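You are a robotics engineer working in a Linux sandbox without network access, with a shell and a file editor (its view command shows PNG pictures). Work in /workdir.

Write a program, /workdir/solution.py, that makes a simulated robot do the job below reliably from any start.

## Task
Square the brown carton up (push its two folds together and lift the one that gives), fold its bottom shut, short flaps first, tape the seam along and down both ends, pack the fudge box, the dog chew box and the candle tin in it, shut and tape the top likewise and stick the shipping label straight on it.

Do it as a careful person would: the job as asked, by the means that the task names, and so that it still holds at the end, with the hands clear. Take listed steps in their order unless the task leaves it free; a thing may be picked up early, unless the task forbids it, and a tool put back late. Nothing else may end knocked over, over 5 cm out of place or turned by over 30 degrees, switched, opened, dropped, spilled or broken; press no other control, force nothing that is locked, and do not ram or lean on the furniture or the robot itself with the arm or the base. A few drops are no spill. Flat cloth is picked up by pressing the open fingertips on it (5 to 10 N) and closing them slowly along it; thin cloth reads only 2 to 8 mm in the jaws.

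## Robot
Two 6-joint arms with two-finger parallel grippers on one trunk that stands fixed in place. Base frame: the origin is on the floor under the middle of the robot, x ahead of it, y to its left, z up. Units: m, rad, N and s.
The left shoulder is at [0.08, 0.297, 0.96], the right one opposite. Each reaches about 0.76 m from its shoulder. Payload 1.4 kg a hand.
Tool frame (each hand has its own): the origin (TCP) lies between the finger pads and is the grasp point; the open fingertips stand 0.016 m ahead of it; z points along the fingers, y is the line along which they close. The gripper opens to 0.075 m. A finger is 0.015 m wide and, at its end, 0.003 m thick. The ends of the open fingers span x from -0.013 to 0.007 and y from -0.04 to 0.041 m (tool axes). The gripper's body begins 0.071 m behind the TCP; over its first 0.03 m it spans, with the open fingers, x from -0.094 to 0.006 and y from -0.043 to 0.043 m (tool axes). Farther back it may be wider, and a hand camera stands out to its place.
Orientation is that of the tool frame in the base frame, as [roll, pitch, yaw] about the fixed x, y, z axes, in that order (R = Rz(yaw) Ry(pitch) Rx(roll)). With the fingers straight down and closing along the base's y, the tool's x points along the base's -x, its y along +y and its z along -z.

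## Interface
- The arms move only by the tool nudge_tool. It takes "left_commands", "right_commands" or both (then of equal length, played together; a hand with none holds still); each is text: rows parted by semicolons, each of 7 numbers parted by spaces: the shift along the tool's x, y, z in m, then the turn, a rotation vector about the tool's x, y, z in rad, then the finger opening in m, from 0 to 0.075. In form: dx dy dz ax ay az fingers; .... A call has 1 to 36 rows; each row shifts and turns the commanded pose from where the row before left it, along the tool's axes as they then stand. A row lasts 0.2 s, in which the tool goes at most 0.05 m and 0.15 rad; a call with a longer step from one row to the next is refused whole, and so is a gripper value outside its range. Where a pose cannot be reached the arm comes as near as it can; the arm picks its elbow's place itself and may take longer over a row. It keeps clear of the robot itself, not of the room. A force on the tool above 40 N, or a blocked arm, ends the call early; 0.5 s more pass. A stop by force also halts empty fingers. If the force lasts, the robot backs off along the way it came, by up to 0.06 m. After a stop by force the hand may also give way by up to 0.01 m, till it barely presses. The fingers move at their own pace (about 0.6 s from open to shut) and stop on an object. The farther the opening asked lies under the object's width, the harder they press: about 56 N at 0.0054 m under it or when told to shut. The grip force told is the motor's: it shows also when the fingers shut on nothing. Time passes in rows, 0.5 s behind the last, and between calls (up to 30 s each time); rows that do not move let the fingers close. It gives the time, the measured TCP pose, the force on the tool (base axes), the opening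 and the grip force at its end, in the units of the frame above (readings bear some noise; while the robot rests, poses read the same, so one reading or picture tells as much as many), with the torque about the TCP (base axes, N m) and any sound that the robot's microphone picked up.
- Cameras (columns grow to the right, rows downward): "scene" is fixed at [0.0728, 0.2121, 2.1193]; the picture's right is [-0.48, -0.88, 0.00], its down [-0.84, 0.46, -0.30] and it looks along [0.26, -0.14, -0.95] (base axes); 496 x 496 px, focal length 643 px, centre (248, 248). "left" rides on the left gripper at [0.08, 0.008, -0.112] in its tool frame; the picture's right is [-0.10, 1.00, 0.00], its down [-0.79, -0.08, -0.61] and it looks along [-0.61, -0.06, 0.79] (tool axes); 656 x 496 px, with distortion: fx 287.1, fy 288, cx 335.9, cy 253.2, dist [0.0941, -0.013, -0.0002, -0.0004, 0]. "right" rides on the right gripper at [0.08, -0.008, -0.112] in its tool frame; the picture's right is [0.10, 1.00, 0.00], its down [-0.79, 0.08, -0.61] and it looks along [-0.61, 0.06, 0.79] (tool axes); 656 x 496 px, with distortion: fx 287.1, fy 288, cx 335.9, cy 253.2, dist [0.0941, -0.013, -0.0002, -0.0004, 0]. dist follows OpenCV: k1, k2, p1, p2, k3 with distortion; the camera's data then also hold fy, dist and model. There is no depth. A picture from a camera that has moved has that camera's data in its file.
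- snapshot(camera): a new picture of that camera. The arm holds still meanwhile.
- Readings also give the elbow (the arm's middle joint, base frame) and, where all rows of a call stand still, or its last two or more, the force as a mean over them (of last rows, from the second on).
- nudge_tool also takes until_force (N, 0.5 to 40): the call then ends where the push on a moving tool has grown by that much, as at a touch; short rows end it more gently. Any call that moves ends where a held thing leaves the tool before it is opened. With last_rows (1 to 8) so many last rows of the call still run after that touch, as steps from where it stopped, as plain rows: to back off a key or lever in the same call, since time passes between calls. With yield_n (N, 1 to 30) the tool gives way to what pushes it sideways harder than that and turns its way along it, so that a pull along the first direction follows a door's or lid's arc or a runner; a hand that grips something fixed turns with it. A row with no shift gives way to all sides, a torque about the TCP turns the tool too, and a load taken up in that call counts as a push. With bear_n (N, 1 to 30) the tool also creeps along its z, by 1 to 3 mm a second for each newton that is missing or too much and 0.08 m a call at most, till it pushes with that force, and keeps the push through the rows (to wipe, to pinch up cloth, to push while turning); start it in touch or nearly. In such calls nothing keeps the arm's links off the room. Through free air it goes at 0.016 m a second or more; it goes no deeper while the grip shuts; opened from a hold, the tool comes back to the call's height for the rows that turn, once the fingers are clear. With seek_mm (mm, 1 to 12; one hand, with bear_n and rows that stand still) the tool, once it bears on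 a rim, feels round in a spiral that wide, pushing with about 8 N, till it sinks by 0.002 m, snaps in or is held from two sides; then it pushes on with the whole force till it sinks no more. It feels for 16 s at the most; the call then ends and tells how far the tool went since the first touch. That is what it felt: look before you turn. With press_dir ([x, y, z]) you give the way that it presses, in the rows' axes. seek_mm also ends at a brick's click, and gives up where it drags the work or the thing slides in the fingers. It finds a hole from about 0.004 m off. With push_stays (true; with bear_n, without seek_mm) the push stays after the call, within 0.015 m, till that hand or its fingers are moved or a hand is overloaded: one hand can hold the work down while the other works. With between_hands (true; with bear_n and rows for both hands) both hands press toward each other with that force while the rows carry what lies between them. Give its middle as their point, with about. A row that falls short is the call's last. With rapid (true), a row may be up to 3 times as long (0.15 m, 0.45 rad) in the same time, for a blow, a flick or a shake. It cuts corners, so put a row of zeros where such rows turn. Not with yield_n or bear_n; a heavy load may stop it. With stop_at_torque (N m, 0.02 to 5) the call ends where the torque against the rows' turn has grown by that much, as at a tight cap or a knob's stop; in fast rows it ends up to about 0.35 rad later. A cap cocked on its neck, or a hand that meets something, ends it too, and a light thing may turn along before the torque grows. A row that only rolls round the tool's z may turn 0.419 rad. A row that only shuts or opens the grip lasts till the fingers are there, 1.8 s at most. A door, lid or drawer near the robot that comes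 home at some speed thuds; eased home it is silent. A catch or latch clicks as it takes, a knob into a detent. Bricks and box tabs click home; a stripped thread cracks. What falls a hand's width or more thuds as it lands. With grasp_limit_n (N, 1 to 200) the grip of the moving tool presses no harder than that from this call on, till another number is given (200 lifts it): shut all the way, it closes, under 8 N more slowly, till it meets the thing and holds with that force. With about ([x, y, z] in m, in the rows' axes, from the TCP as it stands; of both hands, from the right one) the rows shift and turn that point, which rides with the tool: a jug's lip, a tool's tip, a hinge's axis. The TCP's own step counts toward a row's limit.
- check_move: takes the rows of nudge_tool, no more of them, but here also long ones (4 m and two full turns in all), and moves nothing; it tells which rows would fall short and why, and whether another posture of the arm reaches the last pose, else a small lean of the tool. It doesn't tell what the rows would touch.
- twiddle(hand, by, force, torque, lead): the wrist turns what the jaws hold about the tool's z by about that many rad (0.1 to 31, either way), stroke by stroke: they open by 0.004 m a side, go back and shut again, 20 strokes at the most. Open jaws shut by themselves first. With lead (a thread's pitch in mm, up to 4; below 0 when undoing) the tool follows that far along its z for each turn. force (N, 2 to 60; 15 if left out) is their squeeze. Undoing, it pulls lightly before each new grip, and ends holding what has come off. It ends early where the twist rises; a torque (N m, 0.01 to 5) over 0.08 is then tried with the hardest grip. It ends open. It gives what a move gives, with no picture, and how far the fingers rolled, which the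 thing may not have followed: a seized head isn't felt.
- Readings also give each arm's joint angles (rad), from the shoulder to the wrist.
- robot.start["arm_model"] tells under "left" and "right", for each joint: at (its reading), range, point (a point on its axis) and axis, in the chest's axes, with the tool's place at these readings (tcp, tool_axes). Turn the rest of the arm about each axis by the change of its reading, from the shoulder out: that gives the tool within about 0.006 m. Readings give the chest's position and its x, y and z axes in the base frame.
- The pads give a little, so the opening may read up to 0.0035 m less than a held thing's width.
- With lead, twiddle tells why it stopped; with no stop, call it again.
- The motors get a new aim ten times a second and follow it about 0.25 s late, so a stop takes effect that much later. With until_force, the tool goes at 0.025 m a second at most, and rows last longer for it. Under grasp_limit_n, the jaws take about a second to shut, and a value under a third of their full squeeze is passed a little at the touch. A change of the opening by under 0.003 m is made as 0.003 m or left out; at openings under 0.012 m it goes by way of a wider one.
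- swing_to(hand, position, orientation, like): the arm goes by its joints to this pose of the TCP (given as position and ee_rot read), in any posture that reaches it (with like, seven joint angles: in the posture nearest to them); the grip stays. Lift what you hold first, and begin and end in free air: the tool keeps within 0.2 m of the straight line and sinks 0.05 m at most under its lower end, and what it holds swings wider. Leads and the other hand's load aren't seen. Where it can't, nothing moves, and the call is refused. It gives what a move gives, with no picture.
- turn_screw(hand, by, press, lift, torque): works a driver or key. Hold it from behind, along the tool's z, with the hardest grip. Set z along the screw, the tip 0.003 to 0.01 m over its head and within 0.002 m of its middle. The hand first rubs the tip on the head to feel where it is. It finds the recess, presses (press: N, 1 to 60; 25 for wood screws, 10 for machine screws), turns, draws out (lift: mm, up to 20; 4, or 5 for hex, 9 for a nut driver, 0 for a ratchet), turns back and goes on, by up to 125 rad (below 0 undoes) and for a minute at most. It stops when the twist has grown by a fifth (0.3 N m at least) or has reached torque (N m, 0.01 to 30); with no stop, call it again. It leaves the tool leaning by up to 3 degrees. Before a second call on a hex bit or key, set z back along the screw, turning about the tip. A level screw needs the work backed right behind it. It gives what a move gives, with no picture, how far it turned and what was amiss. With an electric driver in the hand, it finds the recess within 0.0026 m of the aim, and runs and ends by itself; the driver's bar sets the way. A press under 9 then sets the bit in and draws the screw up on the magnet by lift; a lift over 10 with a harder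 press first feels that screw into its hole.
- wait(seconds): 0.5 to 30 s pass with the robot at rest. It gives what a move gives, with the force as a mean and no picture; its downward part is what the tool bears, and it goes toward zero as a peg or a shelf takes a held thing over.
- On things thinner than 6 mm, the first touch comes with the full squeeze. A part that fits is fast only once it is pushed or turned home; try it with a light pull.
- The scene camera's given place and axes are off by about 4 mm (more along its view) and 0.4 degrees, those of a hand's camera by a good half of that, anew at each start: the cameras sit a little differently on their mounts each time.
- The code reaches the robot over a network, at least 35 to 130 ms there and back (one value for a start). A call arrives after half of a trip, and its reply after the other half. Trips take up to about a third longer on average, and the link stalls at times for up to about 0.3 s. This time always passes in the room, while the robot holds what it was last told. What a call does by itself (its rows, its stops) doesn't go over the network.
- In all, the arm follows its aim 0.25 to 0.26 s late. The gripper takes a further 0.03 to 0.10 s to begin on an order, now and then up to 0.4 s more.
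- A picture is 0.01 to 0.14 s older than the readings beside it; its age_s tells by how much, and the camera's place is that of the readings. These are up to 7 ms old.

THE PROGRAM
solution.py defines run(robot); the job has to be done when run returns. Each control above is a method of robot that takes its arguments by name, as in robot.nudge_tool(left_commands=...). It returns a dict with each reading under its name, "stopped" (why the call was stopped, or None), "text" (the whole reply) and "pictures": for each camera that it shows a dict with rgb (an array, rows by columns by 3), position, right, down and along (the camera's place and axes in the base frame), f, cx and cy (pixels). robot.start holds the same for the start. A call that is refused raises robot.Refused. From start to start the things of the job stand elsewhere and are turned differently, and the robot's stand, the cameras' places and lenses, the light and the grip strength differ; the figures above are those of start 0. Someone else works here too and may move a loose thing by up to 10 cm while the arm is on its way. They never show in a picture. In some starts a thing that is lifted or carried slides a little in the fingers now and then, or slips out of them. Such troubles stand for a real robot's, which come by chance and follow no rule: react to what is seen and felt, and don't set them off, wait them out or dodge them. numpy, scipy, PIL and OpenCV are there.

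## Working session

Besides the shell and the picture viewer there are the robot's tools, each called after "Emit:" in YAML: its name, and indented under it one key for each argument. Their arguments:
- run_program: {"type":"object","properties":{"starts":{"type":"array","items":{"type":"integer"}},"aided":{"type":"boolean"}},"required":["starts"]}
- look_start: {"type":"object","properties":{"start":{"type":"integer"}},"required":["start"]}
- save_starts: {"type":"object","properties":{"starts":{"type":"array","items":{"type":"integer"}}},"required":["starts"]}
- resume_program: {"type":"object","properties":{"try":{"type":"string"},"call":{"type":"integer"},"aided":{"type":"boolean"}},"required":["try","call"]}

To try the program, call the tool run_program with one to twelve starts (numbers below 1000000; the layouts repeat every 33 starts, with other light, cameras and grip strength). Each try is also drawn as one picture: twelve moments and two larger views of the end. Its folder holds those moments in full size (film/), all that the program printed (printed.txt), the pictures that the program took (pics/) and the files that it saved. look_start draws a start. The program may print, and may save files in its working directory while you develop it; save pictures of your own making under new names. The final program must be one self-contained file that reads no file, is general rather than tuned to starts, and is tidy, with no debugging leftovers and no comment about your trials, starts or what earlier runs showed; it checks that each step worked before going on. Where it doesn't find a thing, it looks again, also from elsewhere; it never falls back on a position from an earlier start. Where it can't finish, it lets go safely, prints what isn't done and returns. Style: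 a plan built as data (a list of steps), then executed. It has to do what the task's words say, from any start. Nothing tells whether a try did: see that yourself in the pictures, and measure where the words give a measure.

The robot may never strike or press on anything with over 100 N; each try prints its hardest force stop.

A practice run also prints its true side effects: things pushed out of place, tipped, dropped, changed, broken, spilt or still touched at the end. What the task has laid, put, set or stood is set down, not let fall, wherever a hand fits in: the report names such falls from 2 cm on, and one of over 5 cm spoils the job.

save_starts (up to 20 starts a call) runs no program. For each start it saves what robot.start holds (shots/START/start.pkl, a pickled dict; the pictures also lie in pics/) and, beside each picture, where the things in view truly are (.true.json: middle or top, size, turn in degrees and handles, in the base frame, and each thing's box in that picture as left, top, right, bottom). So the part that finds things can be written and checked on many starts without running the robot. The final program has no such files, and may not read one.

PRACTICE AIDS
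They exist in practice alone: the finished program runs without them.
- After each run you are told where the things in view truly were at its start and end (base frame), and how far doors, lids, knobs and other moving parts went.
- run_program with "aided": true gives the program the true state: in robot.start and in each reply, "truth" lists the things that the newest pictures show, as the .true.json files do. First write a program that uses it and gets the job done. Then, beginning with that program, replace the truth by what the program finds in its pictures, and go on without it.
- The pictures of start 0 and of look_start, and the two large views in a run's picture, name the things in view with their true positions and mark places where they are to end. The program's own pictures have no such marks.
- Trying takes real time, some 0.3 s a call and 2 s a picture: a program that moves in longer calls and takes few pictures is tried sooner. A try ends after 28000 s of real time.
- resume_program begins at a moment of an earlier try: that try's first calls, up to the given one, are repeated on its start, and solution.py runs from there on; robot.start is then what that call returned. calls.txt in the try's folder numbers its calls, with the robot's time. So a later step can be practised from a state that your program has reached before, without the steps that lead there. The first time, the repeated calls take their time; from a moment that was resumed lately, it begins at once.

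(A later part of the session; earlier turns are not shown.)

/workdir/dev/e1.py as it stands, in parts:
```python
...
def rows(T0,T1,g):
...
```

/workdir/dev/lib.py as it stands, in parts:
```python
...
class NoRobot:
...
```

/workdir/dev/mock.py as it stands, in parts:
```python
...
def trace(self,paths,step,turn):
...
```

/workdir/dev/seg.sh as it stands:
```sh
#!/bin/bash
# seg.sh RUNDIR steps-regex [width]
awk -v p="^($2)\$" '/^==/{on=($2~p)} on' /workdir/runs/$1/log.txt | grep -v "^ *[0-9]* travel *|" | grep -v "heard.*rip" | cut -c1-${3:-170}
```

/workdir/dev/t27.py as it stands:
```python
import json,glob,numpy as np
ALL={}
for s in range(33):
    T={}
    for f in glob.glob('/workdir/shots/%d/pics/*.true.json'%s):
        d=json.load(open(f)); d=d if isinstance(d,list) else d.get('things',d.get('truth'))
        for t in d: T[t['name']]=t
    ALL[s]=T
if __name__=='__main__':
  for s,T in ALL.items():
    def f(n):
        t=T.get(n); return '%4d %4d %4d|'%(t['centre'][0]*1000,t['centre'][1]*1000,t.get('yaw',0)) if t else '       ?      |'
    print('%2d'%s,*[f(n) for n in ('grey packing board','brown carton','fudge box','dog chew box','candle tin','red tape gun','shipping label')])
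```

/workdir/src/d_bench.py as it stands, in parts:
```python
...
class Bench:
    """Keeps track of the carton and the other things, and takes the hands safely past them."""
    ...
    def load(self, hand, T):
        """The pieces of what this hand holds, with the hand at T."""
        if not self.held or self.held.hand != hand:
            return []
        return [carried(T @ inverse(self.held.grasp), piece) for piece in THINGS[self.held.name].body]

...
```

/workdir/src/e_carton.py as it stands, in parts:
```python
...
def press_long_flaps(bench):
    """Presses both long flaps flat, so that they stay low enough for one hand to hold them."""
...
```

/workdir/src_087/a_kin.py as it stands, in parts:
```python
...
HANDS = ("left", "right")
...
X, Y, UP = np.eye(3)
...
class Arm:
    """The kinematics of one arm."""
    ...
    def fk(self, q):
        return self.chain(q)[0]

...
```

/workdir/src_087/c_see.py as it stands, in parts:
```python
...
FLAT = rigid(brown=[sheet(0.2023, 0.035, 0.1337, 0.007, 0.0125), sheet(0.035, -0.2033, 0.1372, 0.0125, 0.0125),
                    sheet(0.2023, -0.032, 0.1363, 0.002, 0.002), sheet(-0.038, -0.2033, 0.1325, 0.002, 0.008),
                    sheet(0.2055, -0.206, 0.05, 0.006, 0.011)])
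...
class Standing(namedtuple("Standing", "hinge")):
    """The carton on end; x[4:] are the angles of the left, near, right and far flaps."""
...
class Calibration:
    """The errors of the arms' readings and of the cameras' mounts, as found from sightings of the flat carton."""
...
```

```bash
cd /workdir; for d in runs/093_*; do echo "## $d"; awk '/^==/{s=$2} (s>=2&&s<=4)&&/#[0-9]+ carton|TROUBLE/{print s":"$0}' $d/log.txt | cut -c1-110; done
```

```text
## runs/093_start10
2:  #5 carton 516,-41,0 s0.76 d0.4 err -1,0,0
2:  #6 carton 491,-114,3,79 s0.47 d0.4 err 1,-2,-1,0
3:  #7 carton 496,-139,5,92 s0.53 d0.4 err 2,-4,1,-1
4:  #8 carton 444,-78,1,90,8,1,4,-2 s0.53 d0.4 err 1,-2,0,0,8,0,4,-3
## runs/093_start12
2:  #9 carton 514,-164,1 s0.69 d0.4 err 0,-1,0
2:  #10 carton 489,-196,5,85 s0.59 d0.4 err 2,-4,-1,1
4:  #11 carton 441,-67,1,82,9,2,8,-2 s0.42 d0.5 err 2,-2,0,0,9,1,8,-2
## runs/093_start13
2:  #9 carton 464,-16,-1 s0.75 d0.4 err -1,0,0
2:  #10 carton 488,-122,-4,90 s0.58 d0.4 err 2,-3,0,2
4:  #11 carton 430,-81,1,88,10,1,4,0 s0.62 d0.4 err 1,-3,0,0,10,0,4,-1
## runs/093_start14
2:  #9 carton 415,-136,0 s0.78 d0.4 err -1,1,0
2:  #10 carton 484,-170,1,85 s0.61 d0.4 err 4,-3,0,1
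4:  #11 carton 423,-73,3,85,0,0,10,-1 s0.61 d0.4 err 3,-2,0,0,0,0,10,-1
## runs/093_start2
2:  #8 carton 438,-67,1 s0.49 d0.6 err -2,3,0
2:  #9 carton 484,-114,1,85 s0.53 d0.4 err 1,-3,1,1
4:  #10 carton 427,-73,2,84,1,4,10,-1 s0.41 d0.5 err 2,-1,1,-2,1,3,10,-2
## runs/093_start33
2:  #7 carton 462,-59,1 s0.75 d0.4 err 0,0,0
2:  #8 carton 482,-117,1,86 s0.58 d0.4 err 4,-2,0,1
4:  #9 carton 429,-72,1,85,0,1,1,-1 s0.65 d0.3 err 3,-3,1,-1,0,0,1,-2
## runs/093_start4
2:  #7 carton 431,-33,0 s0.69 d0.4 err -2,0,0
2:  #8 carton 481,-122,1,90 s0.60 d0.4 err 1,-4,0,1
4:  #9 carton 422,-82,1,90,-1,3,2,-2 s0.55 d0.4 err 0,-4,-1,1,-1,3,2,-2
## runs/093_start40
2:  #12 carton 518,-38,0 s0.78 d0.4 err 0,0,0
2:  #13 carton 489,-116,3,79 s0.50 d0.4 err -1,-3,1,0
3:  #14 carton 494,-138,4,93 s0.55 d0.5 err 0,-3,1,1
4:  #15 carton 446,-82,0,90,-1,-2,2,-3 s0.38 d0.5 err -1,-2,0,0,-1,-3,2,-4
## runs/093_start5
2:  #7 carton 368,-27,1 s0.75 d0.4 err -1,-1,0
2:  #8 carton 469,-122,2,90 s0.60 d0.4 err 4,-4,1,2
4:  #9 carton 408,-79,1,89,-1,0,3,-2 s0.51 d0.4 err 2,-5,0,0,-1,-1,3,-3
## runs/093_start6
2:  #9 carton 459,-131,-1 s0.74 d0.4 err 0,-1,0
2:  #10 carton 483,-163,1,86 s0.57 d0.4 err 3,-4,0,2
4:  #11 carton 430,-70,2,81,11,0,2,-2 s0.60 d0.5 err 2,-1,1,-1,11,0,2,-3
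## runs/093_start8
2:  #7 carton 405,-117,12 s0.65 d0.5 err 0,-2,0
2:  #8 carton 484,-159,14,80 s0.53 d0.4 err 2,-3,0,0
3:  #9 carton 491,-170,16,84 s0.59 d0.4 err 2,-4,0,0
4:  #10 carton 432,-67,0,83,9,0,4,3 s0.59 d0.5 err 1,-4,0,0,9,0,4,2
## runs/093_start9
2:  #11 carton 474,27,0 s0.77 d0.4 err -1,0,0
2:  TROUBLE a move was cut short: stopped in row 2 (right hand): the arm was blocked (hand on something outsid
2:  #12 carton 511,25,10 s0.88 d0.5 err -1,-1,0
2:  #13 carton 512,28,10 s0.64 d0.4 err -1,2,0
2:  TROUBLE a move was cut short: stopped in row 2 (right hand): the arm was blocked (hand on something outsid
2:  #14 carton 517,9,11 s0.37 d0.6 err -1,-3,0
2:  #15 carton FAIL 519,16,11 s0.22 d0.6 err 1,5,1
2:  #16 carton 517,9,10 s0.37 d0.6 err -1,-3,0
2:  #17 carton 493,-120,13,85 s0.59 d0.4 err 2,-2,0,1
4:  #18 carton 427,-74,2,85,-1,5,2,-1 s0.54 d0.4 err 2,-2,0,-1,-1,5,2,-2
```

```bash
cd /workdir; dev/seg.sh 093_start33 "7" 230 | head -50; dev/seg.sh 093_start5 "10" 230 | head -30
```

```text
== 7 press them flat
   103 travel bt=1 |l e0,3,-1 w0 z1061 |r e25,3,13 w0 z1076
   104 press_ |l e2,0,-2 w0 z997 |r e17,2,5 w0 z1005
   105 press_ C[355,-82,884 y-87 t90] bb=90 fb=90 lb=90 rb=90 bt=4 |l e24,-23,60 w0 z937 |r e18,18,48 w0 z938
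   106 press_ C[351,-82,884 y-87 t90] bb=48 fb=48 lb=87 rb=87 bt=2 ft=0 |l e1,2,-4 w0 z1028 |r e17,5,2 w0 z1034
  TROUBLE a move was cut short: row 1 (row 1: the arm can't take that pose from this posture; short by 0.0 m and 0.122 rad)
   108 let_go |l e-3,-3,5 w75 z1104 |r e-23,-7,-9 w75 z1097
  #12 carton 424,-73,3,90,92,52,84,52 s0.73 d0.4 err 1,-2,0,0,4,4,-3,4
   117 press_ |l e1,-1,-3 w0 z995 |r e11,3,4 w0 z1003
   118 press_ C[356,-82,884 y-87 t90] bb=90 fb=90 lb=90 rb=90 bt=5 |l e23,-22,60 w0 z937 |r e18,18,47 w0 z937
   119 press_ C[351,-82,884 y-87 t90] bb=50 fb=50 lb=87 rb=87 bt=2 |l e1,1,-4 w0 z1027 |r e21,5,1 w0 z1033
  TROUBLE a move was cut short: row 1 (row 1: the arm can't take that pose from this posture; short by 0.0 m and 0.122 rad)
   121 let_go |l e0,-2,1 w75 z1104 |r e-25,-4,-8 w75 z1096
  #13 carton 424,-74,3,90,90,54,83,55 s0.73 d0.4 err 2,-2,0,0,3,3,-4,4
   130 press_ |l e2,-1,-1 w0 z998 |r e19,6,7 w0 z1006
   131 press_ C[356,-82,884 y-87 t90] bb=90 fb=90 lb=90 rb=90 bt=5 |l e24,-22,60 w0 z937 |r e17,18,48 w0 z938
   132 press_ C[351,-82,884 y-87 t90] bb=52 fb=52 lb=87 rb=87 bt=2 |l e1,0,-3 w0 z1028 |r e21,6,5 w0 z1037
  TROUBLE a move was cut short: row 1 (row 1: the arm can't take that pose from this posture; short by 0.0 m and 0.105 rad)
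   134 let_go |l e-3,-1,1 w75 z1103 |r e-22,-5,-13 w75 z1094
  #14 carton 425,-74,3,90,92,56,84,55 s0.75 d0.4 err 2,-2,0,0,4,4,-3,3
   141 END t273 cpu2
== 10 turn the carton back
   180 slide |l e0,-1,5 w60 z878 |r e-1,-2,3 w60 z876
   181 slide C[368,-185,884 y-36 t90] |l e-5,8,-4 w60 z876 |r e3,-13,-6 w60 z870
   182 slide C[333,-119,884 y-73 t90] |l e-2,11,-1 w60 z875 |r e-2,-14,-8 w60 z870
   183 slide C[333,-117,884 y-74 t90] |l e21,-9,3 w60 z1006 |r e-1,-1,-4 w60 z999
  TROUBLE a move was cut short: row 1 (row 1: the arm can't take that pose from this posture; short by 0.0 m and 0.122 rad)
   185 let_go |l e-24,9,-9 w75 z1065 |r e-1,-1,1 w75 z1069
  #21 carton 407,-93,16,90,88,78,90,89 s0.68 d0.4 err 2,-2,0,0,-2,-12,0,-1
   192 END t380 cpu1
```

```bash
cd /workdir; ls runs/093_start33 | grep -v png; sed -n '100,110p' runs/093_start33/calls.txt | cut -c1-400; dev/seg.sh 093_start33 "6" 200 | tail -12; python3 - <<'P'
import pickle
s=pickle.load(open('shots/0/start.pkl','rb'))
for h in ('left','right'): print(s['arm_model'][h]['range'])
P
```

```text
calls.txt
ck.pkl
film
log.txt
looks.pkl
pics
printed.txt
solution.py
100 198.8 s snapshot
101 199.0 s snapshot
102 199.2 s snapshot
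103 202.2 s nudge_tool
104 203.3 s nudge_tool
105 207.6 s nudge_tool
106 210.4 s nudge_tool
107 212.7 s nudge_tool
108 214.9 s nudge_tool
109 218.7 s nudge_tool
110 219.5 s swing_to
   89 fold_l C[355,-83,884 y-86 t90] fb=41 lb=89 bt=3 W=90 |l e7,-5,16 w3 z939
   90 fold_l C[355,-82,885 y-86 t90] bb=-1 lb=90 rb=86 ft=0 |r e4,0,-2 w44 z993
   91 fold_l C[357,-82,885 y-86 t90] bb=4 W=89 |r e5,0,-2 w3 z993
   92 fold_l C[355,-82,884 y-85 t88] bb=79 fb=27 lb=89 rb=89 ft=-3 |l e5,-6,15 w3 z939 |r e3,0,16 w3 z950
   93 fold_l C[353,-82,884 y-86 t90] bb=62 fb=22 lb=88 rb=88 ft=2 |l e-2,-1,4 w20 z944 |r e2,-2,0 w3 z963
   94 fold_l C[350,-85,884 y-86 t90] bb=49 lb=87 bt=0 |l e0,0,3 w40 z991 |r e-1,-2,1 w3 z974
   95 fold_l C[348,-85,885 y-86 t90] bb=48 fb=18 |l e0,0,3 w3 z991
   96 fold_l C[349,-85,885 y-86 t90] bb=49 fb=80 lb=89 rb=89 ft=1 W=90 |l e3,-1,9 w3 z945
   97 fold_l C[349,-84,884 y-87 t90] bb=41 fb=45 lb=87 rb=87 |l e0,1,1 w13 z972 |r e-1,-2,2 w13 z977
   98 fold_l C[349,-83,884 y-87 t90] bb=39 fb=39 lb=86 rb=86 |l e0,0,-4 w20 z1060 |r e-1,1,1 w20 z1068
  #11 carton 423,-73,3,90,91,38,88,38 s0.75 d0.3 err 3,-1,1,0,5,-1,2,-1
   102 END t199 cpu1
[[-2.58309, 3.01942], [-1.53589, 2.05949], [0.0, 0.0], [0.03491, 3.05433], [-1.53589, 1.53589], [0.03491, 3.10669], [-2.05949, 2.05949]]
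[[-2.58309, 3.01942], [-1.53589, 2.05949], [0.0, 0.0], [0.03491, 3.05433], [-1.53589, 1.53589], [0.03491, 3.10669], [-2.05949, 2.05949]]
```

```bash
cd /workdir; cat dev/lib.py | head -60; cat dev/mock.py | head -90
```

```text
import sys; sys.path.insert(0,'/workdir/src')
from h_plan import *
import pickle,glob,time
np.set_printoptions(precision=1,suppress=True,linewidth=170)
S0=pickle.load(open('/workdir/shots/0/start.pkl','rb')); MODEL={h:Arm(S0,h) for h in HANDS}
def reading(r,h): return pose(r[h+'_position'],Rotation.from_euler('xyz',r[h+'_ee_rot']).as_matrix())
def joints(r,h): return MODEL[h].ik(reading(r,h),np.array(r[h+'_joint angles'])[JOINTS])[0]
def camera_of(f): return {'l':'left','r':'right','s':'scene'}[f.split('/')[-1][2]]
def mask(v,cam,r,ARM=MODEL):
    for h in HANDS:
        q=joints(r,h); P=hand_pieces(ARM[h].fk(q),r[h+'_width'])
        v.free=v.without(P[:3] if h==cam else P+link_pieces(ARM[h],q)).free
    if cam!='scene': v.free[335:]=0
def draw(v,rgb,shape,x,scale=1):
    im=cv2.undistort(rgb['rgb'],v.K,np.array(rgb.get('dist',np.zeros(5))))[...,::-1].copy(); im[v.free==0]//=2
    for c,pieces in shape(x).items():
        mix,n,d,hit=edges(v,c,pieces,3); uv=mix@v.project(np.vstack(pieces))
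        for p,k,e in zip(uv,hit,d): cv2.circle(im,tuple(int(round(a)) for a in p),1,(0,255,0) if k and abs(e)<1.5 else (255,0,255),-1)
    return cv2.resize(im,None,fx=scale,fy=scale,interpolation=cv2.INTER_AREA)
def tile(ims,cols,name='a'):
    h=max(i.shape[0] for i in ims); w=max(i.shape[1] for i in ims); ims=[np.pad(i,((0,h-i.shape[0]),(0,w-i.shape[1]),(0,0))) for i in ims]
    ims+=[ims[0]*0]*(-len(ims)%cols); cv2.imwrite('/workdir/v/%s.png'%name,np.vstack([np.hstack(ims[i:i+cols]) for i in range(0,len(ims),cols)]))
def calibrated(s):
    SG,c,b,cal,C,B,grey=pickle.load(open('/tmp/sg%d.pkl'%s,'rb')); return cal,C,B,grey
def loadview(f,cal,grey):
    d=pickle.load(open(f,'rb')); cam=camera_of(f); v=View(d['pic'],grey.get(cam))
    v.place=cal.place(cam,v.place,None if cam=='scene' else joints(d['last'],cam)); mask(v,cam,d['last'],cal.arm); v.pic=d['pic']; v.truth={t['name']:t for t in d['truth'] or []}; v.last=d['last']; v.cam=cam
    return v
class NoRobot:
    start=S0; n=0
def replay(run,k):
    D=sorted(glob.glob("/workdir/runs/%s*"%run))[0]; L=pickle.load(open(D+'/looks.pkl','rb'))[k]; d=L['state']; b=Bench(NoRobot())
    def arms(X):
        out={h:Arm.__new__(Arm) for h in X}
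        for h in X: vars(out[h]).update(X[h])
        return out
    b.rig.model,b.rig.arm=arms(d['model']),arms(d['arm']); b.calibration=Calibration(b.rig.model); b.calibration.arm=arms(d['carm']); b.calibration.mount=d['mount']
    vars(b.rig).update(d['rig']); vars(b).update(d['bench']); b.shape={'flat':FLAT,'lying':lying}.get(d['shape']) or Standing(d['shape']); V=[]
    for m in L['views']:
        pic=dict(m['pic'],rgb=cv2.imread('%s/%03d%s.png'%(D,m['n'],m['cam'][0]))[...,::-1].copy())
        v=b.develop(Shot(m['cam'],View(pic,b.grey[m['cam']]),m['joints'],m['widths'])); v.pic=pic; V.append(v)
    b.truth=d['truth']; b.G=d['G']
    return b,V,L
def show(b,V,shape=None,x=None,scale=.7,cols=3):
    return [draw(v.without(b.bodies()) if shape is None else v,v.pic,shape or b.shape,b.carton if x is None else x,scale) for v in V]
from lib import *
from t27 import ALL
import h_plan, g_tape, f_goods, e_carton, d_bench, collections
NAME={FUDGE:FUDGE,CHEWS:CHEWS,TIN:TIN,GUN:'red tape gun',LABEL:LABEL}
def truth(s):
    T=ALL[s]; L=T[LABEL]; h=L['yaw']+90
    t=T.get('grey packing board'); b=np.r_[t['centre'][:2],t['yaw']+90] if t else np.r_[(np.array(L['centre'])-rot(UP,h)@[.095,.35,0])[:2],h]
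    t=T['brown carton']; c=np.r_[(np.array(t['centre'])+level(t['yaw'])*.085)[:2],t['yaw']+90]
    P={n:np.r_[T[n]['centre'][:2],T[n]['yaw']] for n in (FUDGE,CHEWS,TIN)}; P[TIN][2]=0
    P[GUN]=np.r_[carried(frame(b),[-.011,-.376,0])[:2],b[2]+10]; P[LABEL]=np.r_[L['centre'][:2],h]
    return b,c,P
class Fake:
    Refused=KeyError
    def __init__(s): s.start=dict(S0); s.n=0; s.rows=0
    def nudge_tool(s,**k):
        s.n+=1; r=dict(B.rig.reply); r['stopped']=None; s.rows+=len(next(v for a,v in k.items() if 'comm' in a).split(';'))
        for h in HANDS:
            T=B.rig.sent[h]; q=np.zeros(7); q[JOINTS]=B.rig.goal[h]
            r[h+'_position']=T[:3,3]; r[h+'_ee_rot']=Rotation.from_matrix(T[:3,:3]).as_euler('xyz'); r[h+'_joint angles']=q; r[h+'_width']=B.rig.opening[h]
        return r
    def wait(s,seconds): return B.rig.reply
REP=collections.OrderedDict(); STEP=['']; NP=[0]
def rep(kind,val):
    k=(STEP[0],kind); REP[k]=max(REP.get(k,-9e9),val)
def caller():
    import inspect
    return [f.function for f in inspect.stack(0)[2:8] if f.function not in('move','trace','grip','settle','roll','travel')][0]
_trace=Rig.trace; _j=Rig.joints
def slim(arm,q):
    T,p,_=arm.chain(q); ends=[*p[1:],carried(T,[-.044,0,-.11])]
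    ball=np.vstack([.024*box(*[(-1,1)]*3),.04*np.eye(3),-.04*np.eye(3)])
    return [np.vstack([a+ball,b+ball]) for a,b in zip(ends,ends[1:])]
def trace(self,paths,step,turn):
    out=_trace(self,paths,step,turn); who=caller(); STEP[0]=CUR[0]+'.'+who if who!=CUR[0] else who
    for h in paths:
        d,a=gap(self.arm[h].fk(out[h][-1]),paths[h][-1])
        if who not in('watch','survey','park'):
            if d>.003: rep(h[0]+' short',d*1000)
            if a>4: rep(h[0]+' lean',a)
        elif d>.02 or a>15: rep(h[0]+' lean',a)
        dq=np.abs(np.diff(np.array([self.goal[h]]+out[h]),axis=0)).max()
        if dq>.45: rep(h[0]+' jump',dq*57)
    if not CHECK: return out
    n=len(next(iter(out.values()))); b=B.board if B.board is not None else TR[0]
    leaf=np.array([[b[0]+.225,b[1]+y,.74] for y in(-.35,.35)]+[[b[0]+.35,b[1]+y,1.0] for y in(-.35,.35)])
    stand=box((-.2,.15),(-.5,.5),(.8,.88)); brd=box((.2,.9),(-1,1),(.7,BOARD))
    for k in list(range(1,n-1,2))+[n-1]:
        P={}
        for h in HANDS:
            q=out[h][k] if h in out else self.goal[h]; T=self.arm[h].fk(q)
            P[h]=hand_pieces(T,self.opening[h] or .02*(h=='right' and bool(B.held)))+slim(self.arm[h],q)
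            if h=='right' and B.held and B.held.name==GUN and who!='carry' and who!='pick' and who!='set_down': P[h]+=B.load(h,T)
        d=room(P['left'][2:9],P['right'][2:9])
        if d<.03: rep('arms',-d*1000)
        for h in out:
            for nm,O in [('leaf',[leaf]),('stand',[stand])]+[(nm[:3],body(nm,x)) for nm,x in B.places.items() if nm!=HELD[0] and not(nm==GUN and bool(B.held)) and not (nm==LABEL and who=='stick_label')]:
                d=room(P[h][:4]+P[h][5:],O)
                if d<.004: rep(h[0]+'-'+nm,-d*1000)
            if room(P[h][2:4]+P[h][5:9],[brd])<.004: rep(h[0]+'-board',0)
            if who in('watch','park','survey','pick','carry','pack','take_gun','put_back') or 'travel' in [f.function for f in __import__('inspect').stack(0)[1:4]]:
                d=room(P[h][2*(who=='pack'):4]+P[h][5:],B.carton_body()[who=='pack':])
                if d<.004: rep(h[0]+'-carton',-d*1000)
    return out
Rig.trace=trace
def first_sight(self,shot): return TR[0],TR[1]
Bench.first_sight=first_sight
def shoot(self,c): NP[0]+=1
Bench.shoot=shoot; Bench.look=lambda s,*c:[shoot(s,x) for x in c]
def survey(self):
    try: _survey(self)
    except AttributeError: pass
    self.board,self.carton,self.places=TR[0],TR[1],{k:v.copy() for k,v in TR[2].items()}
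_survey=Bench.survey
Bench.spot=lambda s,n,v:True; Bench.fit_carton=lambda s,v,st:True; Bench.check_grip=lambda *a:None; f_goods.still_held=lambda b:True; Rig.anchor=lambda *a:None; Rig.joints=lambda s,h:s.goal[h] if h in s.goal else _j(s,h); Rig.lag=lambda *a:0
def is_packed(bench,name):
    bench.watch([GOODS[name].hand],carried(frame(bench.carton),[0,GOODS[name].berth[1],.04]),(-.02,.1,.36)); return True
f_goods.is_packed=is_packed; g_tape.tape_cover=lambda b,v:[1]; g_tape.climb=lambda v,s,x,st:x; g_tape.refine=lambda v,s,x,*a,**k:Fit(x,0,1)
HELD=[None]; CUR=['']; MOVES=[]
_pick=pick
def pick2(b,n,*a): HELD[0]=n; return _pick(b,n,*a)
f_goods.pick=g_tape.pick=pick2
_carry=carry
def carry2(b,n,g,t): MOVES.append('%s %d'%(n[:3],np.linalg.norm((t-b.places[n])[:2])*1000)); return _carry(b,n,g,t)
f_goods.carry=g_tape.carry=carry2
_drag=drag
def drag2(b,t): MOVES.append('drag'); _drag(b,t)
f_goods.drag=drag2
def go(s,upto=99,check=True):
    global B,TR,CHECK
    CHECK=check; TR=truth(s); B=Bench(Fake()); REP.clear(); MOVES.clear(); NP[0]=0; t0=time.time()
```

```bash
cd /workdir; cat >> dev/lib.py <<'P'
def checkpoint(run,k):
    D=sorted(glob.glob("/workdir/runs/%s*"%run),key=len)[0]; d=pickle.load(open(D+'/ck.pkl','rb'))[k]; b=Bench(NoRobot())
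    def arms(X):
        out={h:Arm.__new__(Arm) for h in X}
        for h in X: vars(out[h]).update(X[h])
        return out
    b.rig.model,b.rig.arm=arms(d['model']),arms(d['arm']); b.calibration=Calibration(b.rig.model); b.calibration.arm=arms(d['carm']); b.calibration.mount=d['mount']
    vars(b.rig).update(d['rig']); vars(b).update(d['bench']); b.shape={'flat':FLAT,'lying':lying}.get(d['shape']) or Standing(d['shape']); b.truth=d['truth']
    return b
def dry(b,show=True):
    """moves only update the goal; prints joint rows"""
    def move(step=0.04, turn=7.8, jaws=None, rest=0, grasp_limit=None, **paths):
        r=b.rig; r.opening.update(jaws or {}); rows=r.trace({h: p if isinstance(p, list) else [p] for h, p in paths.items()}, step, turn)
        for h in rows:
            if show is True or show==h:
                print(h,len(rows[h]),'rows'); print(np.round(np.degrees(rows[h][::max(1,len(rows[h])//8)]+rows[h][-1:])).astype(int))
            r.goal[h]=rows[h][-1]; r.sent[h]=r.model[h].fk(r.goal[h])
    b.rig.move=move; b.rig.joints=lambda h:b.rig.goal[h]
P
cat > dev/t52.py <<'P'
from lib import *
b=checkpoint('093_start33',6); dry(b,'right'); print(np.degrees(b.rig.goal['right']), np.degrees(b.rig.model['right'].low),np.degrees(b.rig.model['right'].high))
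b.fit_carton=lambda *a:True; b.look=lambda *a:None
press_long_flaps(b)
P
cd dev; python3 t52.py
```

```text
[ -7.9   6.8  72.5  86.9  62.6 -84.9] [-148.  -88.    2.  -88.    2. -118.] [173. 118. 175.  88. 178. 118.]
right 8 rows
[[ -8   7  72  87  63 -85]
 [ -3  12  67  87  61 -83]
 [  1  17  62  87  59 -80]
 [  5  22  55  87  58 -79]
 [  8  28  48  87  56 -77]
 [ 10  34  39  87  54 -75]
 [ 13  41  29  87  51 -73]
 [ 13  41  29  87  51 -73]
 [ 13  41  29  87  51 -73]]
right 2 rows
[[ 13  42  36  85  51 -76]
 [ 13  43  39  85  52 -79]
 [ 13  43  39  85  52 -79]]
right 16 rows
[[ 13  40  47  81  52 -78]
 [ 14  34  58  75  52 -78]
 [ 14  32  64  72  52 -78]
 [ 14  30  70  69  53 -77]
 [ 14  30  75  67  53 -77]
 [ 14  30  78  64  55 -77]
 [ 14  30  80  62  56 -77]
 [ 14  30  83  59  57 -77]
 [ 14  31  84  57  58 -78]]
right 11 rows
[[ 14  30  83  58  56 -77]
 [ 14  29  82  59  55 -77]
 [ 14  28  81  59  53 -77]
 [ 14  27  80  60  52 -77]
 [ 14  28  77  62  52 -77]
 [ 14  28  73  65  52 -77]
 [ 14  30  68  69  52 -78]
 [ 14  33  61  73  52 -78]
 [ 14  35  54  78  52 -78]
 [ 13  38  45  84  52 -78]
 [ 13  39  39  87  52 -77]
 [ 13  39  39  87  52 -77]]
right 8 rows
[[ 13  39  39  87  52 -77]
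 [ 11  32  48  86  53 -78]
 [  7  27  55  86  55 -79]
 [  4  21  61  87  57 -81]
 [  0  16  66  87  58 -82]
 [ -4  11  71  87  60 -83]
 [ -9   6  74  87  62 -85]
 [ -9   6  74  87  62 -85]
 [ -9   6  74  87  62 -85]]
```

```bash
cd /workdir; grep -n "^ *\(9[89]\|10[0-9]\|11[0-6]\) " runs/093_start33/log.txt | cut -c1-200; cat > dev/t53.py <<'P'
from lib import *
for s in (33,5,2,4,6,8,9,10,12,13,14,40):
    b=checkpoint('093_start%d'%s,0)
    print(s,[np.degrees(b.rig.model[h].zero-b.rig.arm[h].zero) for h in HANDS])
P
cd dev; python3 t53.py; cd ..; for s in 33 5 2 4 6 8 9 10 12 13 14 40; do echo "## $s"; grep -E "travel|park|let_go" runs/093_start$s/log.txt | grep -E "e-?[1-9][0-9],|,-?[1-9][0-9],|,-?[1-9][0-9] w" | sed 's/travel.*|l/travel |l/' | cut -c1-90 | head -8; done
```

```text
93:   98 fold_l C[349,-83,884 y-87 t90] bb=39 fb=39 lb=86 rb=86 |l e0,0,-4 w20 z1060 |r e-1,1,1 w20 z1068
94:   99 travel |l e0,1,1 w75 z1074 |r e7,-3,1 w75 z1074
96:   102 END t199 cpu1
98:   103 travel bt=1 |l e0,3,-1 w0 z1061 |r e25,3,13 w0 z1076
99:   104 press_ |l e2,0,-2 w0 z997 |r e17,2,5 w0 z1005
100:   105 press_ C[355,-82,884 y-87 t90] bb=90 fb=90 lb=90 rb=90 bt=4 |l e24,-23,60 w0 z937 |r e18,18,48 w0 z938
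101:   106 press_ C[351,-82,884 y-87 t90] bb=48 fb=48 lb=87 rb=87 bt=2 ft=0 |l e1,2,-4 w0 z1028 |r e17,5,2 w0 z1034
103:   107 travel |l e0,0,0 w75 z1028 |r e0,0,0 w75 z1036
104:   108 let_go |l e-3,-3,5 w75 z1104 |r e-23,-7,-9 w75 z1097
105:   109 travel |l e-1,-4,3 w75 z1069 |r e-20,-5,-4 w75 z1061
106:   112 travel |l e0,1,0 w75 z1070 |r e4,-4,1 w75 z1070
108:   116 travel |l e0,1,-1 w0 z1061 |r e20,3,8 w0 z1071
33 [array([0.4, 0.1, 0.4, 2.4, 2.4, 2.6]), array([ 0. , -0.4,  0.4,  3.9, -1.4,  1.7])]
5 [array([-0.6, -0.6,  1.1,  4.9, -1.6,  1.9]), array([ 0.3, -0. ,  0.6, -0.6,  0.9,  2.8])]
2 [array([ 1. ,  1.1, -0.6, -3. ,  1.8,  0.3]), array([-0.6,  0.3,  0.3,  0.8, -2.7,  0.6])]
4 [array([ 0.6, -0.4, -0.1, -3.7,  1.1, -3.3]), array([-1.4, -0.5,  0.4, -2.6, -2.7, -1.2])]
6 [array([-0.4,  0. ,  0.3,  2.3, -2.1,  2. ]), array([ 0.3, -0.1,  0.5,  1.8,  1.4,  1.5])]
8 [array([ 0.1, -0.5,  0.6,  2.6,  0.9, -1.6]), array([ 0.3, -0.5,  0.1, -0.8, -0.1,  1. ])]
9 [array([ 0.4, -0.3, -0.1, -4.5,  1.3, -4.4]), array([ 0.1, -0.4, -0.4,  3.2,  1.7, -2. ])]
10 [array([-0.2, -0. ,  0.2,  1.4, -0.4, -1.8]), array([ 0.2, -0.2,  0.2,  2. ,  1. , -1.1])]
12 [array([-0.4, -0.1,  0.5,  3.2,  0. , -1. ]), array([ 0.2, -0.1,  0. ,  2.1, -0. ,  0.5])]
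13 [array([ 0.1,  0.1,  0.5, -0.8, -0.7, -0.9]), array([-0.6,  0.1,  0.4,  0.9, -1.2,  1.9])]
14 [array([-0.3, -0. ,  0.3,  0.1, -0.5, -2.3]), array([-0.2, -0.5,  1.3,  3.8, -1.3, -2.2])]
40 [array([-0.3,  0.2,  0.6, -0. ,  0.3, -2.2]), array([-0.4,  0.1,  0.4,  1.6, -2.4, -2.2])]
## 33
   1 travel |l e-2,-1,-1 w75 z1064 |r e1,1,-1 w75 z1064
   60 travel |l e0,2,2 w75 z1052 |r e10,-4,-1 w75 z1049
   85 travel |l e2,3,0 w40 z1045 |r e17,-1,5 w0 z1090
   103 travel |l e0,3,-1 w0 z1061 |r e25,3,13 w0 z1076
   108 let_go |l e-3,-3,5 w75 z1104 |r e-23,-7,-9 w75 z1097
   109 travel |l e-1,-4,3 w75 z1069 |r e-20,-5,-4 w75 z1061
   116 travel |l e0,1,-1 w0 z1061 |r e20,3,8 w0 z1071
   121 let_go |l e0,-2,1 w75 z1104 |r e-25,-4,-8 w75 z1096
## 5
   1 travel |l e-2,-1,-2 w75 z1063 |r e-1,0,-1 w75 z1064
   111 travel |l e32,-11,18 w59 z1022 |r e1,-1,0 w60 z1003
   167 travel G[486,-403,1059 y144 t89] |r e-3,-2,-31 w22 z1119
   169 travel G[390,-427,806 y47 t2] |r e-11,-6,-11 w22 z782
   185 let_go |l e-24,9,-9 w75 z1065 |r e-1,-1,1 w75 z1069
   186 travel |l e-22,8,-3 w75 z1062 |r e-1,2,0 w75 z1066
   346 travel G[488,-402,1061 y154 t89] |r e-2,-1,-29 w22 z1119
   348 travel G[389,-431,807 y48 t2] |r e-7,-6,-10 w22 z784
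## 2
   1 travel |l e-1,-1,-1 w75 z1065 |r e-3,1,0 w75 z1066
   119 let_go |l e-1,0,17 w75 z1158 |r e0,1,-3 w75 z1132
## 4
   1 travel |l e-1,-1,0 w75 z1066 |r e1,-1,-2 w75 z1063
   167 travel G[473,-396,1051 y144 t89] |r e-4,1,-39 w22 z1108
   169 travel G[439,-407,807 y53 t2] |r e-9,-6,-13 w22 z784
   184 travel |l e-3,3,-10 w75 z1045 |r e-1,3,-2 w75 z1052
   322 travel G[479,-397,1060 y137 t90] |r e-1,1,-31 w22 z1117
   324 travel G[435,-406,806 y54 t2] |r e-9,-4,-14 w22 z782
## 6
   1 travel |l e0,1,-2 w75 z1064 |r e-2,0,-2 w75 z1063
## 8
   1 travel |l e0,1,0 w75 z1065 |r e0,-2,0 w75 z1065
## 9
   72 let_go C[496,112,750 y-79 t0] bb=0 |l e3,21,3 w15 z825 |r e11,4,-1 w15 z1017
   73 travel |l e-5,2,9 w75 z1075 |r e-1,0,-17 w75 z1048
   92 let_go C[502,98,750 y-79 t0] W=14 |l e-1,13,2 w15 z823 |r e3,-6,6 w15 z1015
   166 travel |l e-2,2,1 w0 z1063 |r e15,1,2 w0 z1065
   174 travel |l e-1,-1,10 w60 z1013 |r e-1,-1,2 w60 z1004
   230 travel G[480,-395,1061 y118 t90] |r e-3,0,-26 w22 z1126
   232 travel G[486,-384,804 y56 t5] |r e-12,-6,-11 w22 z792
   301 travel |r e7,11,0 w75 z1023
## 10
   1 travel |l e0,0,-1 w75 z1065 |r e0,1,0 w75 z1065
   169 travel G[486,-397,1060 y165 t88] |r e-4,0,-31 w22 z1114
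   171 travel G[528,-419,810 y53 t2] |r e-12,-5,-14 w22 z788
   323 travel G[490,-395,1064 y164 t88] |r e0,2,-27 w22 z1120
   325 travel G[522,-421,807 y54 t2] |r e-12,-5,-16 w22 z785
## 12
   1 travel |l e0,0,-1 w75 z1064 |r e-1,0,0 w75 z1065
## 13
   1 travel |l e0,0,-1 w75 z1065 |r e1,1,-1 w75 z1064
   101 let_go C[364,-50,941 y-86 t112] bb=-2 fb=12 lb=84 rb=75 bt=0 W=89 |l e0,0,-3 w18 z9
   102 travel |l e-1,-1,-1 w74 z1065 |r e3,2,1 w74 z1066
   127 travel |l e0,1,1 w0 z1063 |r e10,0,2 w0 z1064
   191 travel G[485,-397,1063 y126 t90] |r e-3,0,-26 w22 z1124
   193 travel G[489,-396,811 y56 t1] |r e-12,-8,-11 w22 z790
   345 travel G[487,-398,1063 y131 t90] |r e-1,-1,-27 w22 z1123
   347 travel G[488,-401,810 y55 t1] |r e-9,-8,-11 w22 z792
## 14
   1 travel |l e0,1,1 w75 z1066 |r e-1,1,-1 w75 z1065
   94 travel |l e1,1,-2 w40 z1043 |r e15,1,2 w0 z1088
   112 travel |l e1,3,-1 w0 z1060 |r e21,3,4 w0 z1066
   125 travel |l e0,1,-1 w75 z1063 |r e12,-1,1 w75 z1071
   142 travel |r e10,-5,0 w75 z1055
   176 travel G[504,-406,1121 y-11 t95] |r e-8,2,-24 w22 z1123
   178 travel G[440,-515,805 y36 t1] |r e-13,-2,-13 w22 z785
   301 travel C[488,-41,800 y-38 t90] |r e-2,0,3 w55 z831
## 40
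   1 travel |l e2,-2,-1 w75 z1064 |r e-1,3,-3 w75 z1063
   130 let_go C[397,-34,884 y-110 t90] fb=1 lb=57 rb=59 bt=1 lt=-1 W=91 |l e-1,-1,-5 w18 z
   145 let_go C[440,-20,930 y-91 t104] fb=9 lb=80 rb=88 ft=-1 |l e0,-2,-7 w18 z993 |r e0,-
```

```bash
cd /workdir; dev/seg.sh 093_start13 "5|6" 200 | head -24; dev/seg.sh 093_start40 "5|6" 200 | head -40
```

```text
== 5 fold the short bottom flaps
   86 fold_s |l e1,2,2 w60 z1000 |r e2,-1,2 w60 z999
   87 fold_s C[347,-81,884 y-88 t90] lb=55 rb=58 |l e4,10,8 w60 z971 |r e6,-12,4 w60 z966
   88 fold_s lb=112 rb=117 |l e6,-9,18 w60 z912 |r e2,8,13 w60 z907
   89 fold_s lb=58 rb=60 W=88 |l e0,0,-5 w60 z1017 |r e0,0,-1 w60 z1021
  #12 carton 430,-79,2,88,61,1,63,1 s0.51 d0.5 err 2,1,0,-1,3,0,3,0
   93 END t173 cpu0
== 6 fold the long bottom flaps
   95 fold_l |l e-3,3,0 w40 z974 |r e1,0,-2 w0 z978
   96 fold_l C[354,-80,884 y-88 t90] bb=-1 lb=86 rb=75 ft=0 |l e9,-6,19 w15 z940 |r e17,1,30 w0 z953
   97 fold_l fb=-1 lb=88 |l e9,-7,18 w3 z939
   98 fold_l C[380,-78,899 y-88 t96] bb=0 fb=18 lb=87 rb=77 |l e33,-2,31 w3 z952
   99 fold_l C[371,-80,894 y-87 t94] bb=-1 fb=30 lb=88 rb=81 |r e1,-2,-2 w45 z993
   100 fold_l C[362,-80,890 y-88 t92] fb=36 lb=90 rb=83 |r e1,-2,-2 w0 z993
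  TROUBLE the far flap is not between the right fingers
   101 let_go C[364,-50,941 y-86 t112] bb=-2 fb=12 lb=84 rb=75 bt=0 W=89 |l e0,0,-3 w18 z999 |r e3,0,-4 w15 z1053
   102 travel C[354,-44,884 y-92 t90] fb=11 rb=74 W=90 |l e-1,-1,-1 w74 z1065 |r e3,2,1 w74 z1066
   105 travel bb=-1 lb=79 |l e0,1,0 w74 z1078 |r e-1,-2,0 w74 z1078
  #13 carton 435,-48,-1,88,60,11,63,-5 s0.51 d0.4 err -1,-1,1,-1,-19,0,-11,-3
   110 fold_l C[354,-46,884 y-92 t90] fb=10 bt=1 |l e0,0,3 w40 z978 |r e1,-1,-3 w0 z978
   111 fold_l C[351,-50,884 y-89 t90] lb=82 rb=99 bt=2 |l e5,-4,19 w15 z942 |r e5,2,6 w0 z929
   112 fold_l C[355,-51,884 y-89 t90] fb=2 W=88 |l e4,-5,18 w4 z941
   113 fold_l C[356,-56,884 y-90 t90] fb=40 lb=87 rb=98 W=90 |l e3,-6,17 w4 z941
   114 fold_l rb=86 ft=-1 |r e1,-2,-3 w44 z991
== 5 fold the short bottom flaps
   115 fold_s |l e1,-1,-1 w60 z997 |r e0,-2,3 w60 z1000
   116 fold_s lb=54 rb=56 ft=1 W=90 |l e5,8,11 w60 z974 |r e4,-12,4 w60 z966
   117 fold_s lb=110 rb=115 |l e4,-10,20 w60 z913 |r e2,9,13 w60 z907
   118 fold_s lb=57 rb=60 |l e-1,0,-3 w60 z1019 |r e0,0,-1 w60 z1021
  #16 carton 451,-81,0,90,62,-8,62,0 s0.47 d0.5 err 3,0,0,0,5,-9,3,-1
   122 END t231 cpu0
== 6 fold the long bottom flaps
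   124 fold_l |l e-3,2,1 w40 z976 |r e-1,0,0 w0 z980
   125 fold_l C[376,-82,884 y-90 t90] bb=0 lb=84 rb=77 bt=5 ft=0 |l e9,-6,19 w15 z941 |r e16,0,25 w0 z948
   126 fold_l C[375,-82,884 y-90 t90] fb=-1 lb=78 |l e9,-6,19 w2 z941
   127 fold_l C[404,-78,904 y-92 t99] fb=12 lb=80 rb=78 bt=13 |l e40,0,37 w3 z958
   128 fold_l C[407,-80,907 y-91 t99] fb=14 rb=80 lt=-2 |r e-1,0,4 w45 z998
   129 fold_l C[407,-80,907 y-91 t98] rb=81 |r e-1,0,-2 w0 z993
  TROUBLE the far flap is not between the right fingers
   130 let_go C[397,-34,884 y-110 t90] fb=1 lb=57 rb=59 bt=1 lt=-1 W=91 |l e-1,-1,-5 w18 z1014 |r e3,1,-7 w15 z1050
  #17 carton 471,-60,-19,90,60,-8,61,-3 s0.56 d0.4 err 0,1,1,-1,3,-9,1,-3
   139 fold_l |l e2,2,1 w40 z976 |r e1,-1,-2 w0 z978
   140 fold_l lb=87 rb=93 |l e4,-4,16 w15 z939 |r e2,1,11 w0 z934
   141 fold_l C[396,-34,884 y-109 t90] fb=0 lb=78 W=90 |l e4,-4,16 w3 z938
   142 fold_l C[424,-53,885 y-96 t90] fb=24 lb=83 rb=90 W=92 |l e5,-12,17 w3 z939
   143 fold_l C[426,-56,888 y-95 t90] fb=26 rb=89 |r e2,0,3 w45 z998
   144 fold_l C[427,-56,888 y-95 t90] |r e2,-1,3 w0 z998
  TROUBLE the far flap is not between the right fingers
   145 let_go C[440,-20,930 y-91 t104] fb=9 lb=80 rb=88 ft=-1 |l e0,-2,-7 w18 z993 |r e0,-1,-8 w15 z1059
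   146 travel C[329,460,960 y-6 t91] fb=4 lb=77 |l e0,-8,-3 w75 z1063 |r e1,2,-1 w75 z1065
   149 travel C[498,213,968 y-70 t85] fb=2 lb=65 rb=65 rt=2 W=91 |l e-7,4,-5 w75 z1073 |r e0,-2,1 w75 z1079
  #18 carton FAIL 629,171,-73,82,60,-8,61,-3 s0.08 d9.4 err 60,-74,-93,-9,-6,-10,-4,-3
   153 travel C[422,164,993 y-68 t89] Fu[406,291,766 y-82 t0] Do[367,482,760 y76 t0] |l e-3,-2,-6 w75 z1097 |r e-1,0,-2 w75 z1100
  #19 carton FAIL 574,162,-5,126,60,3,61,-10 s0.13 d3.7 err 82,-37,-27,35,-6,1,-4,-10
   157 travel C[553,142,929 y-74 t83] W=92 |l e-6,0,-3 w75 z1031 |r e-2,-1,2 w75 z1036
  #20 carton FAIL 650,116,-37,67,60,-8,59,-2 s0.06 d4.6 err 24,-53,-53,-25,-5,-10,-5,-2
  TROUBLE the carton is not as expected
   160 END t300 cpu3
```

```bash
cd /workdir; dev/seg.sh 093_start14 "19" 220 | cut -c1-220 | head -60; grep -n -B6 -A10 "left the tool" runs/093_start9/log.txt | cut -c1-220
```

```text
== 19 tape the top
   294 hold_s |l e0,0,-3 w75 z927
   295 hold_s bt=63 ft=67 lt=89 rt=89 |l e10,-13,24 w75 z879
   296 hold_s C[488,-40,800 y-38 t90] bt=90 ft=90 lt=90 rt=90 |l e30,-36,60 w54 z853
   297 travel Do[460,-169,775 y143 t0] |r e4,-2,0 w75 z1032
  #32 carton 426,-109,53,92,92,83,89,84 s0.55 d0.3 err 0,-6,1,1,2,-7,-1,-6
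   301 travel C[488,-41,800 y-38 t90] |r e-2,0,3 w55 z831
  #33 tap 431,-517,36 s0.73 d0.3 err 0,-4,0
   303 pick |r e-2,1,3 w55 z756
   304 pick |r e-3,2,2 w22 z755
   305 take_g G[432,-519,901 y36 t4] |r e-11,1,-20 w22 z883
   heard 306 thud
  TROUBLE a move was cut short: stopped in row 33 (right hand): the held thing left the tool; the commanded pose is now the measured one
   306 take_g G[545,-529,795 y116 t90] bt=86 ft=86 |r e0,0,0 w0 z1150
   307 let_go C[488,-41,800 y-37 t90] Do[460,-170,775 y143 t0] bt=53 ft=53 lt=88 rt=88 |l e10,-14,59 w70 z996 |r e1,1,-2 w15 z1194
  #34 carton 428,-109,52,91,90,84,92,86 s0.73 d0.4 err 1,-4,0,0,2,32,4,33
   315 travel Fu[504,-116,773 y140 t0] |l e1,0,-2 w75 z1064
  #35 tap FAIL 535,-537,105 s0.26 d1.2 err -1,-10,-11
  #36 tap FAIL 121,-309,144 s0.00 d44721.4 err -414,217,28
  #37 tap FAIL 489,-89,304 s0.00 d44721.4 err -46,437,8
  #38 tap FAIL 45,-585,120 s0.00 d44721.4 err -490,-59,4
  #39 tap FAIL 501,103,232 s0.00 d44721.4 err -34,629,-64
  #40 tap FAIL -55,-421,120 s0.00 d44721.4 err -590,105,4
  #41 tap FAIL 537,-537,103 s0.22 d2.1 err 1,-10,-13
  #42 tap FAIL -55,-421,120 s0.00 d44721.4 err -590,105,4
  #43 tap FAIL 722,-86,110 s0.00 d44721.4 err 187,440,-6
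  #44 tap FAIL 45,-585,120 s0.00 d44721.4 err -490,-59,4
  #45 tap FAIL 841,-154,161 s0.00 d44721.4 err 306,372,45
  #46 tap FAIL 101,-269,200 s0.00 d44721.4 err -434,257,84
  #47 tap FAIL 512,-544,125 s0.02 d31622.8 err -23,-18,9
  #48 tap FAIL 129,-297,160 s0.00 d44721.4 err -406,229,44
  TROUBLE the tape gun is not to be seen
  TROUBLE a move was cut short: stopped in row 9 (right hand): the force on the tool passed its limit at 40 N (the readings are from after the stop); the commanded pose is now the measured one
   343 let_go |l e0,0,0 w75 z1115 |r e0,0,0 w75 z968
  TROUBLE a move was cut short: stopped in row 5 (right hand): the force on the tool passed its limit at 40 N (the readings are from after the stop); the commanded pose is now the measured one
   344 let_go |l e0,0,0 w75 z1133 |r e0,0,0 w75 z966
  TROUBLE a move was cut short: stopped in row 4 (right hand): the force on the tool passed its limit at 40 N (the readings are from after the stop); the commanded pose is now the measured one
   345 let_go |l e0,0,0 w75 z1142 |r e0,0,0 w75 z957
  #49 carton 426,-107,53,93,99,84,95,82 s0.57 d0.4 err -1,-2,0,2,11,31,7,29
  #50 tap FAIL 535,-536,106 s0.24 d1.4 err 0,-9,-10
  #51 tap FAIL 121,-309,144 s0.00 d44721.4 err -414,217,28
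  #52 tap FAIL 637,211,352 s0.00 d44721.4 err 102,737,56
  #53 tap FAIL 45,-585,120 s0.00 d44721.4 err -490,-59,4
  #54 tap FAIL 501,103,232 s0.00 d44721.4 err -34,629,-64
  #55 tap FAIL -55,-421,120 s0.00 d44721.4 err -590,105,4
  #56 tap FAIL 556,-548,93 s0.33 d2.4 err 20,-22,-23
  #57 tap FAIL -55,-421,120 s0.00 d44721.4 err -590,105,4
  #58 tap FAIL 714,-83,110 s0.00 d44721.4 err 179,443,-6
  #59 tap FAIL 45,-585,120 s0.00 d44721.4 err -490,-59,4
  #60 tap FAIL 936,-154,176 s0.00 d44721.4 err 401,372,60
  #61 tap FAIL 101,-269,200 s0.00 d44721.4 err -434,257,84
  #62 tap FAIL 502,-530,124 s0.16 d26.9 err -33,-4,8
  #63 tap FAIL 129,-297,160 s0.00 d44721.4 err -406,229,44
  TROUBLE the tape gun is not to be seen
  TROUBLE a move was cut short: stopped in row 8 (right hand): the force on the tool passed its limit at 40 N (the readings are from after the stop); the commanded pose is now the measured one
   378 let_go |l e0,0,0 w75 z1095 |r e0,0,0 w75 z984
  TROUBLE a move was cut short: stopped in row 4 (right hand): the force on the tool passed its limit at 40 N (the readings are from after the stop); the commanded pose is now the measured one
   379 let_go |l e0,0,0 w75 z1109 |r e0,0,0 w75 z971
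  TROUBLE a move was cut short: stopped in row 4 (right hand): the force on the tool passed its limit at 40 N (the readings are from after the stop); the commanded pose is now the measured one
   380 let_go |l e0,0,0 w75 z1118 |r e0,0,0 w75 z963
348-   351 travel |r e0,2,1 w75 z1032
349-  #39 carton 427,-106,53,92,92,98,90,79 s0.56 d0.2 err 1,-3,0,1,2,8,0,-11
350-   356 travel C[479,-33,800 y-36 t90] |r e-1,2,4 w55 z832
351-  #40 tap 487,-389,55 s0.76 d0.3 err 3,-5,0
352-   358 pick |r e0,2,4 w55 z757
353-   359 pick G[489,-381,777 y55 t0] |r e-1,1,3 w22 z756
354:  TROUBLE a move was cut short: stopped in row 5 (right hand): the held thing left the tool; the commanded pose is now the measured one
355-   360 take_g G[483,-382,777 y56 t0] bt=85 ft=86 |r e0,0,0 w0 z833
356-   361 let_go bt=53 ft=53 lt=88 rt=88 |l e10,-12,60 w70 z999 |r e0,1,-4 w15 z908
357-   362 travel |l e-5,2,-26 w75 z1041 |r e2,-1,-1 w75 z1064
358-   365 travel |l e-1,3,-1 w75 z1029 |r e-1,-1,1 w75 z1035
359-  #41 carton 428,-107,53,91,89,91,94,79 s0.57 d0.4 err 2,-4,0,0,1,39,6,27
360-   369 travel |l e-1,-1,-1 w75 z1064
361-   370 travel |r e0,2,2 w75 z958
362-  #42 tap 480,-390,56 s0.92 d0.4 err 1,-6,0
363-   372 travel |l e0,1,2 w75 z966
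364-   373 hold_s |l e1,0,5 w75 z934
```

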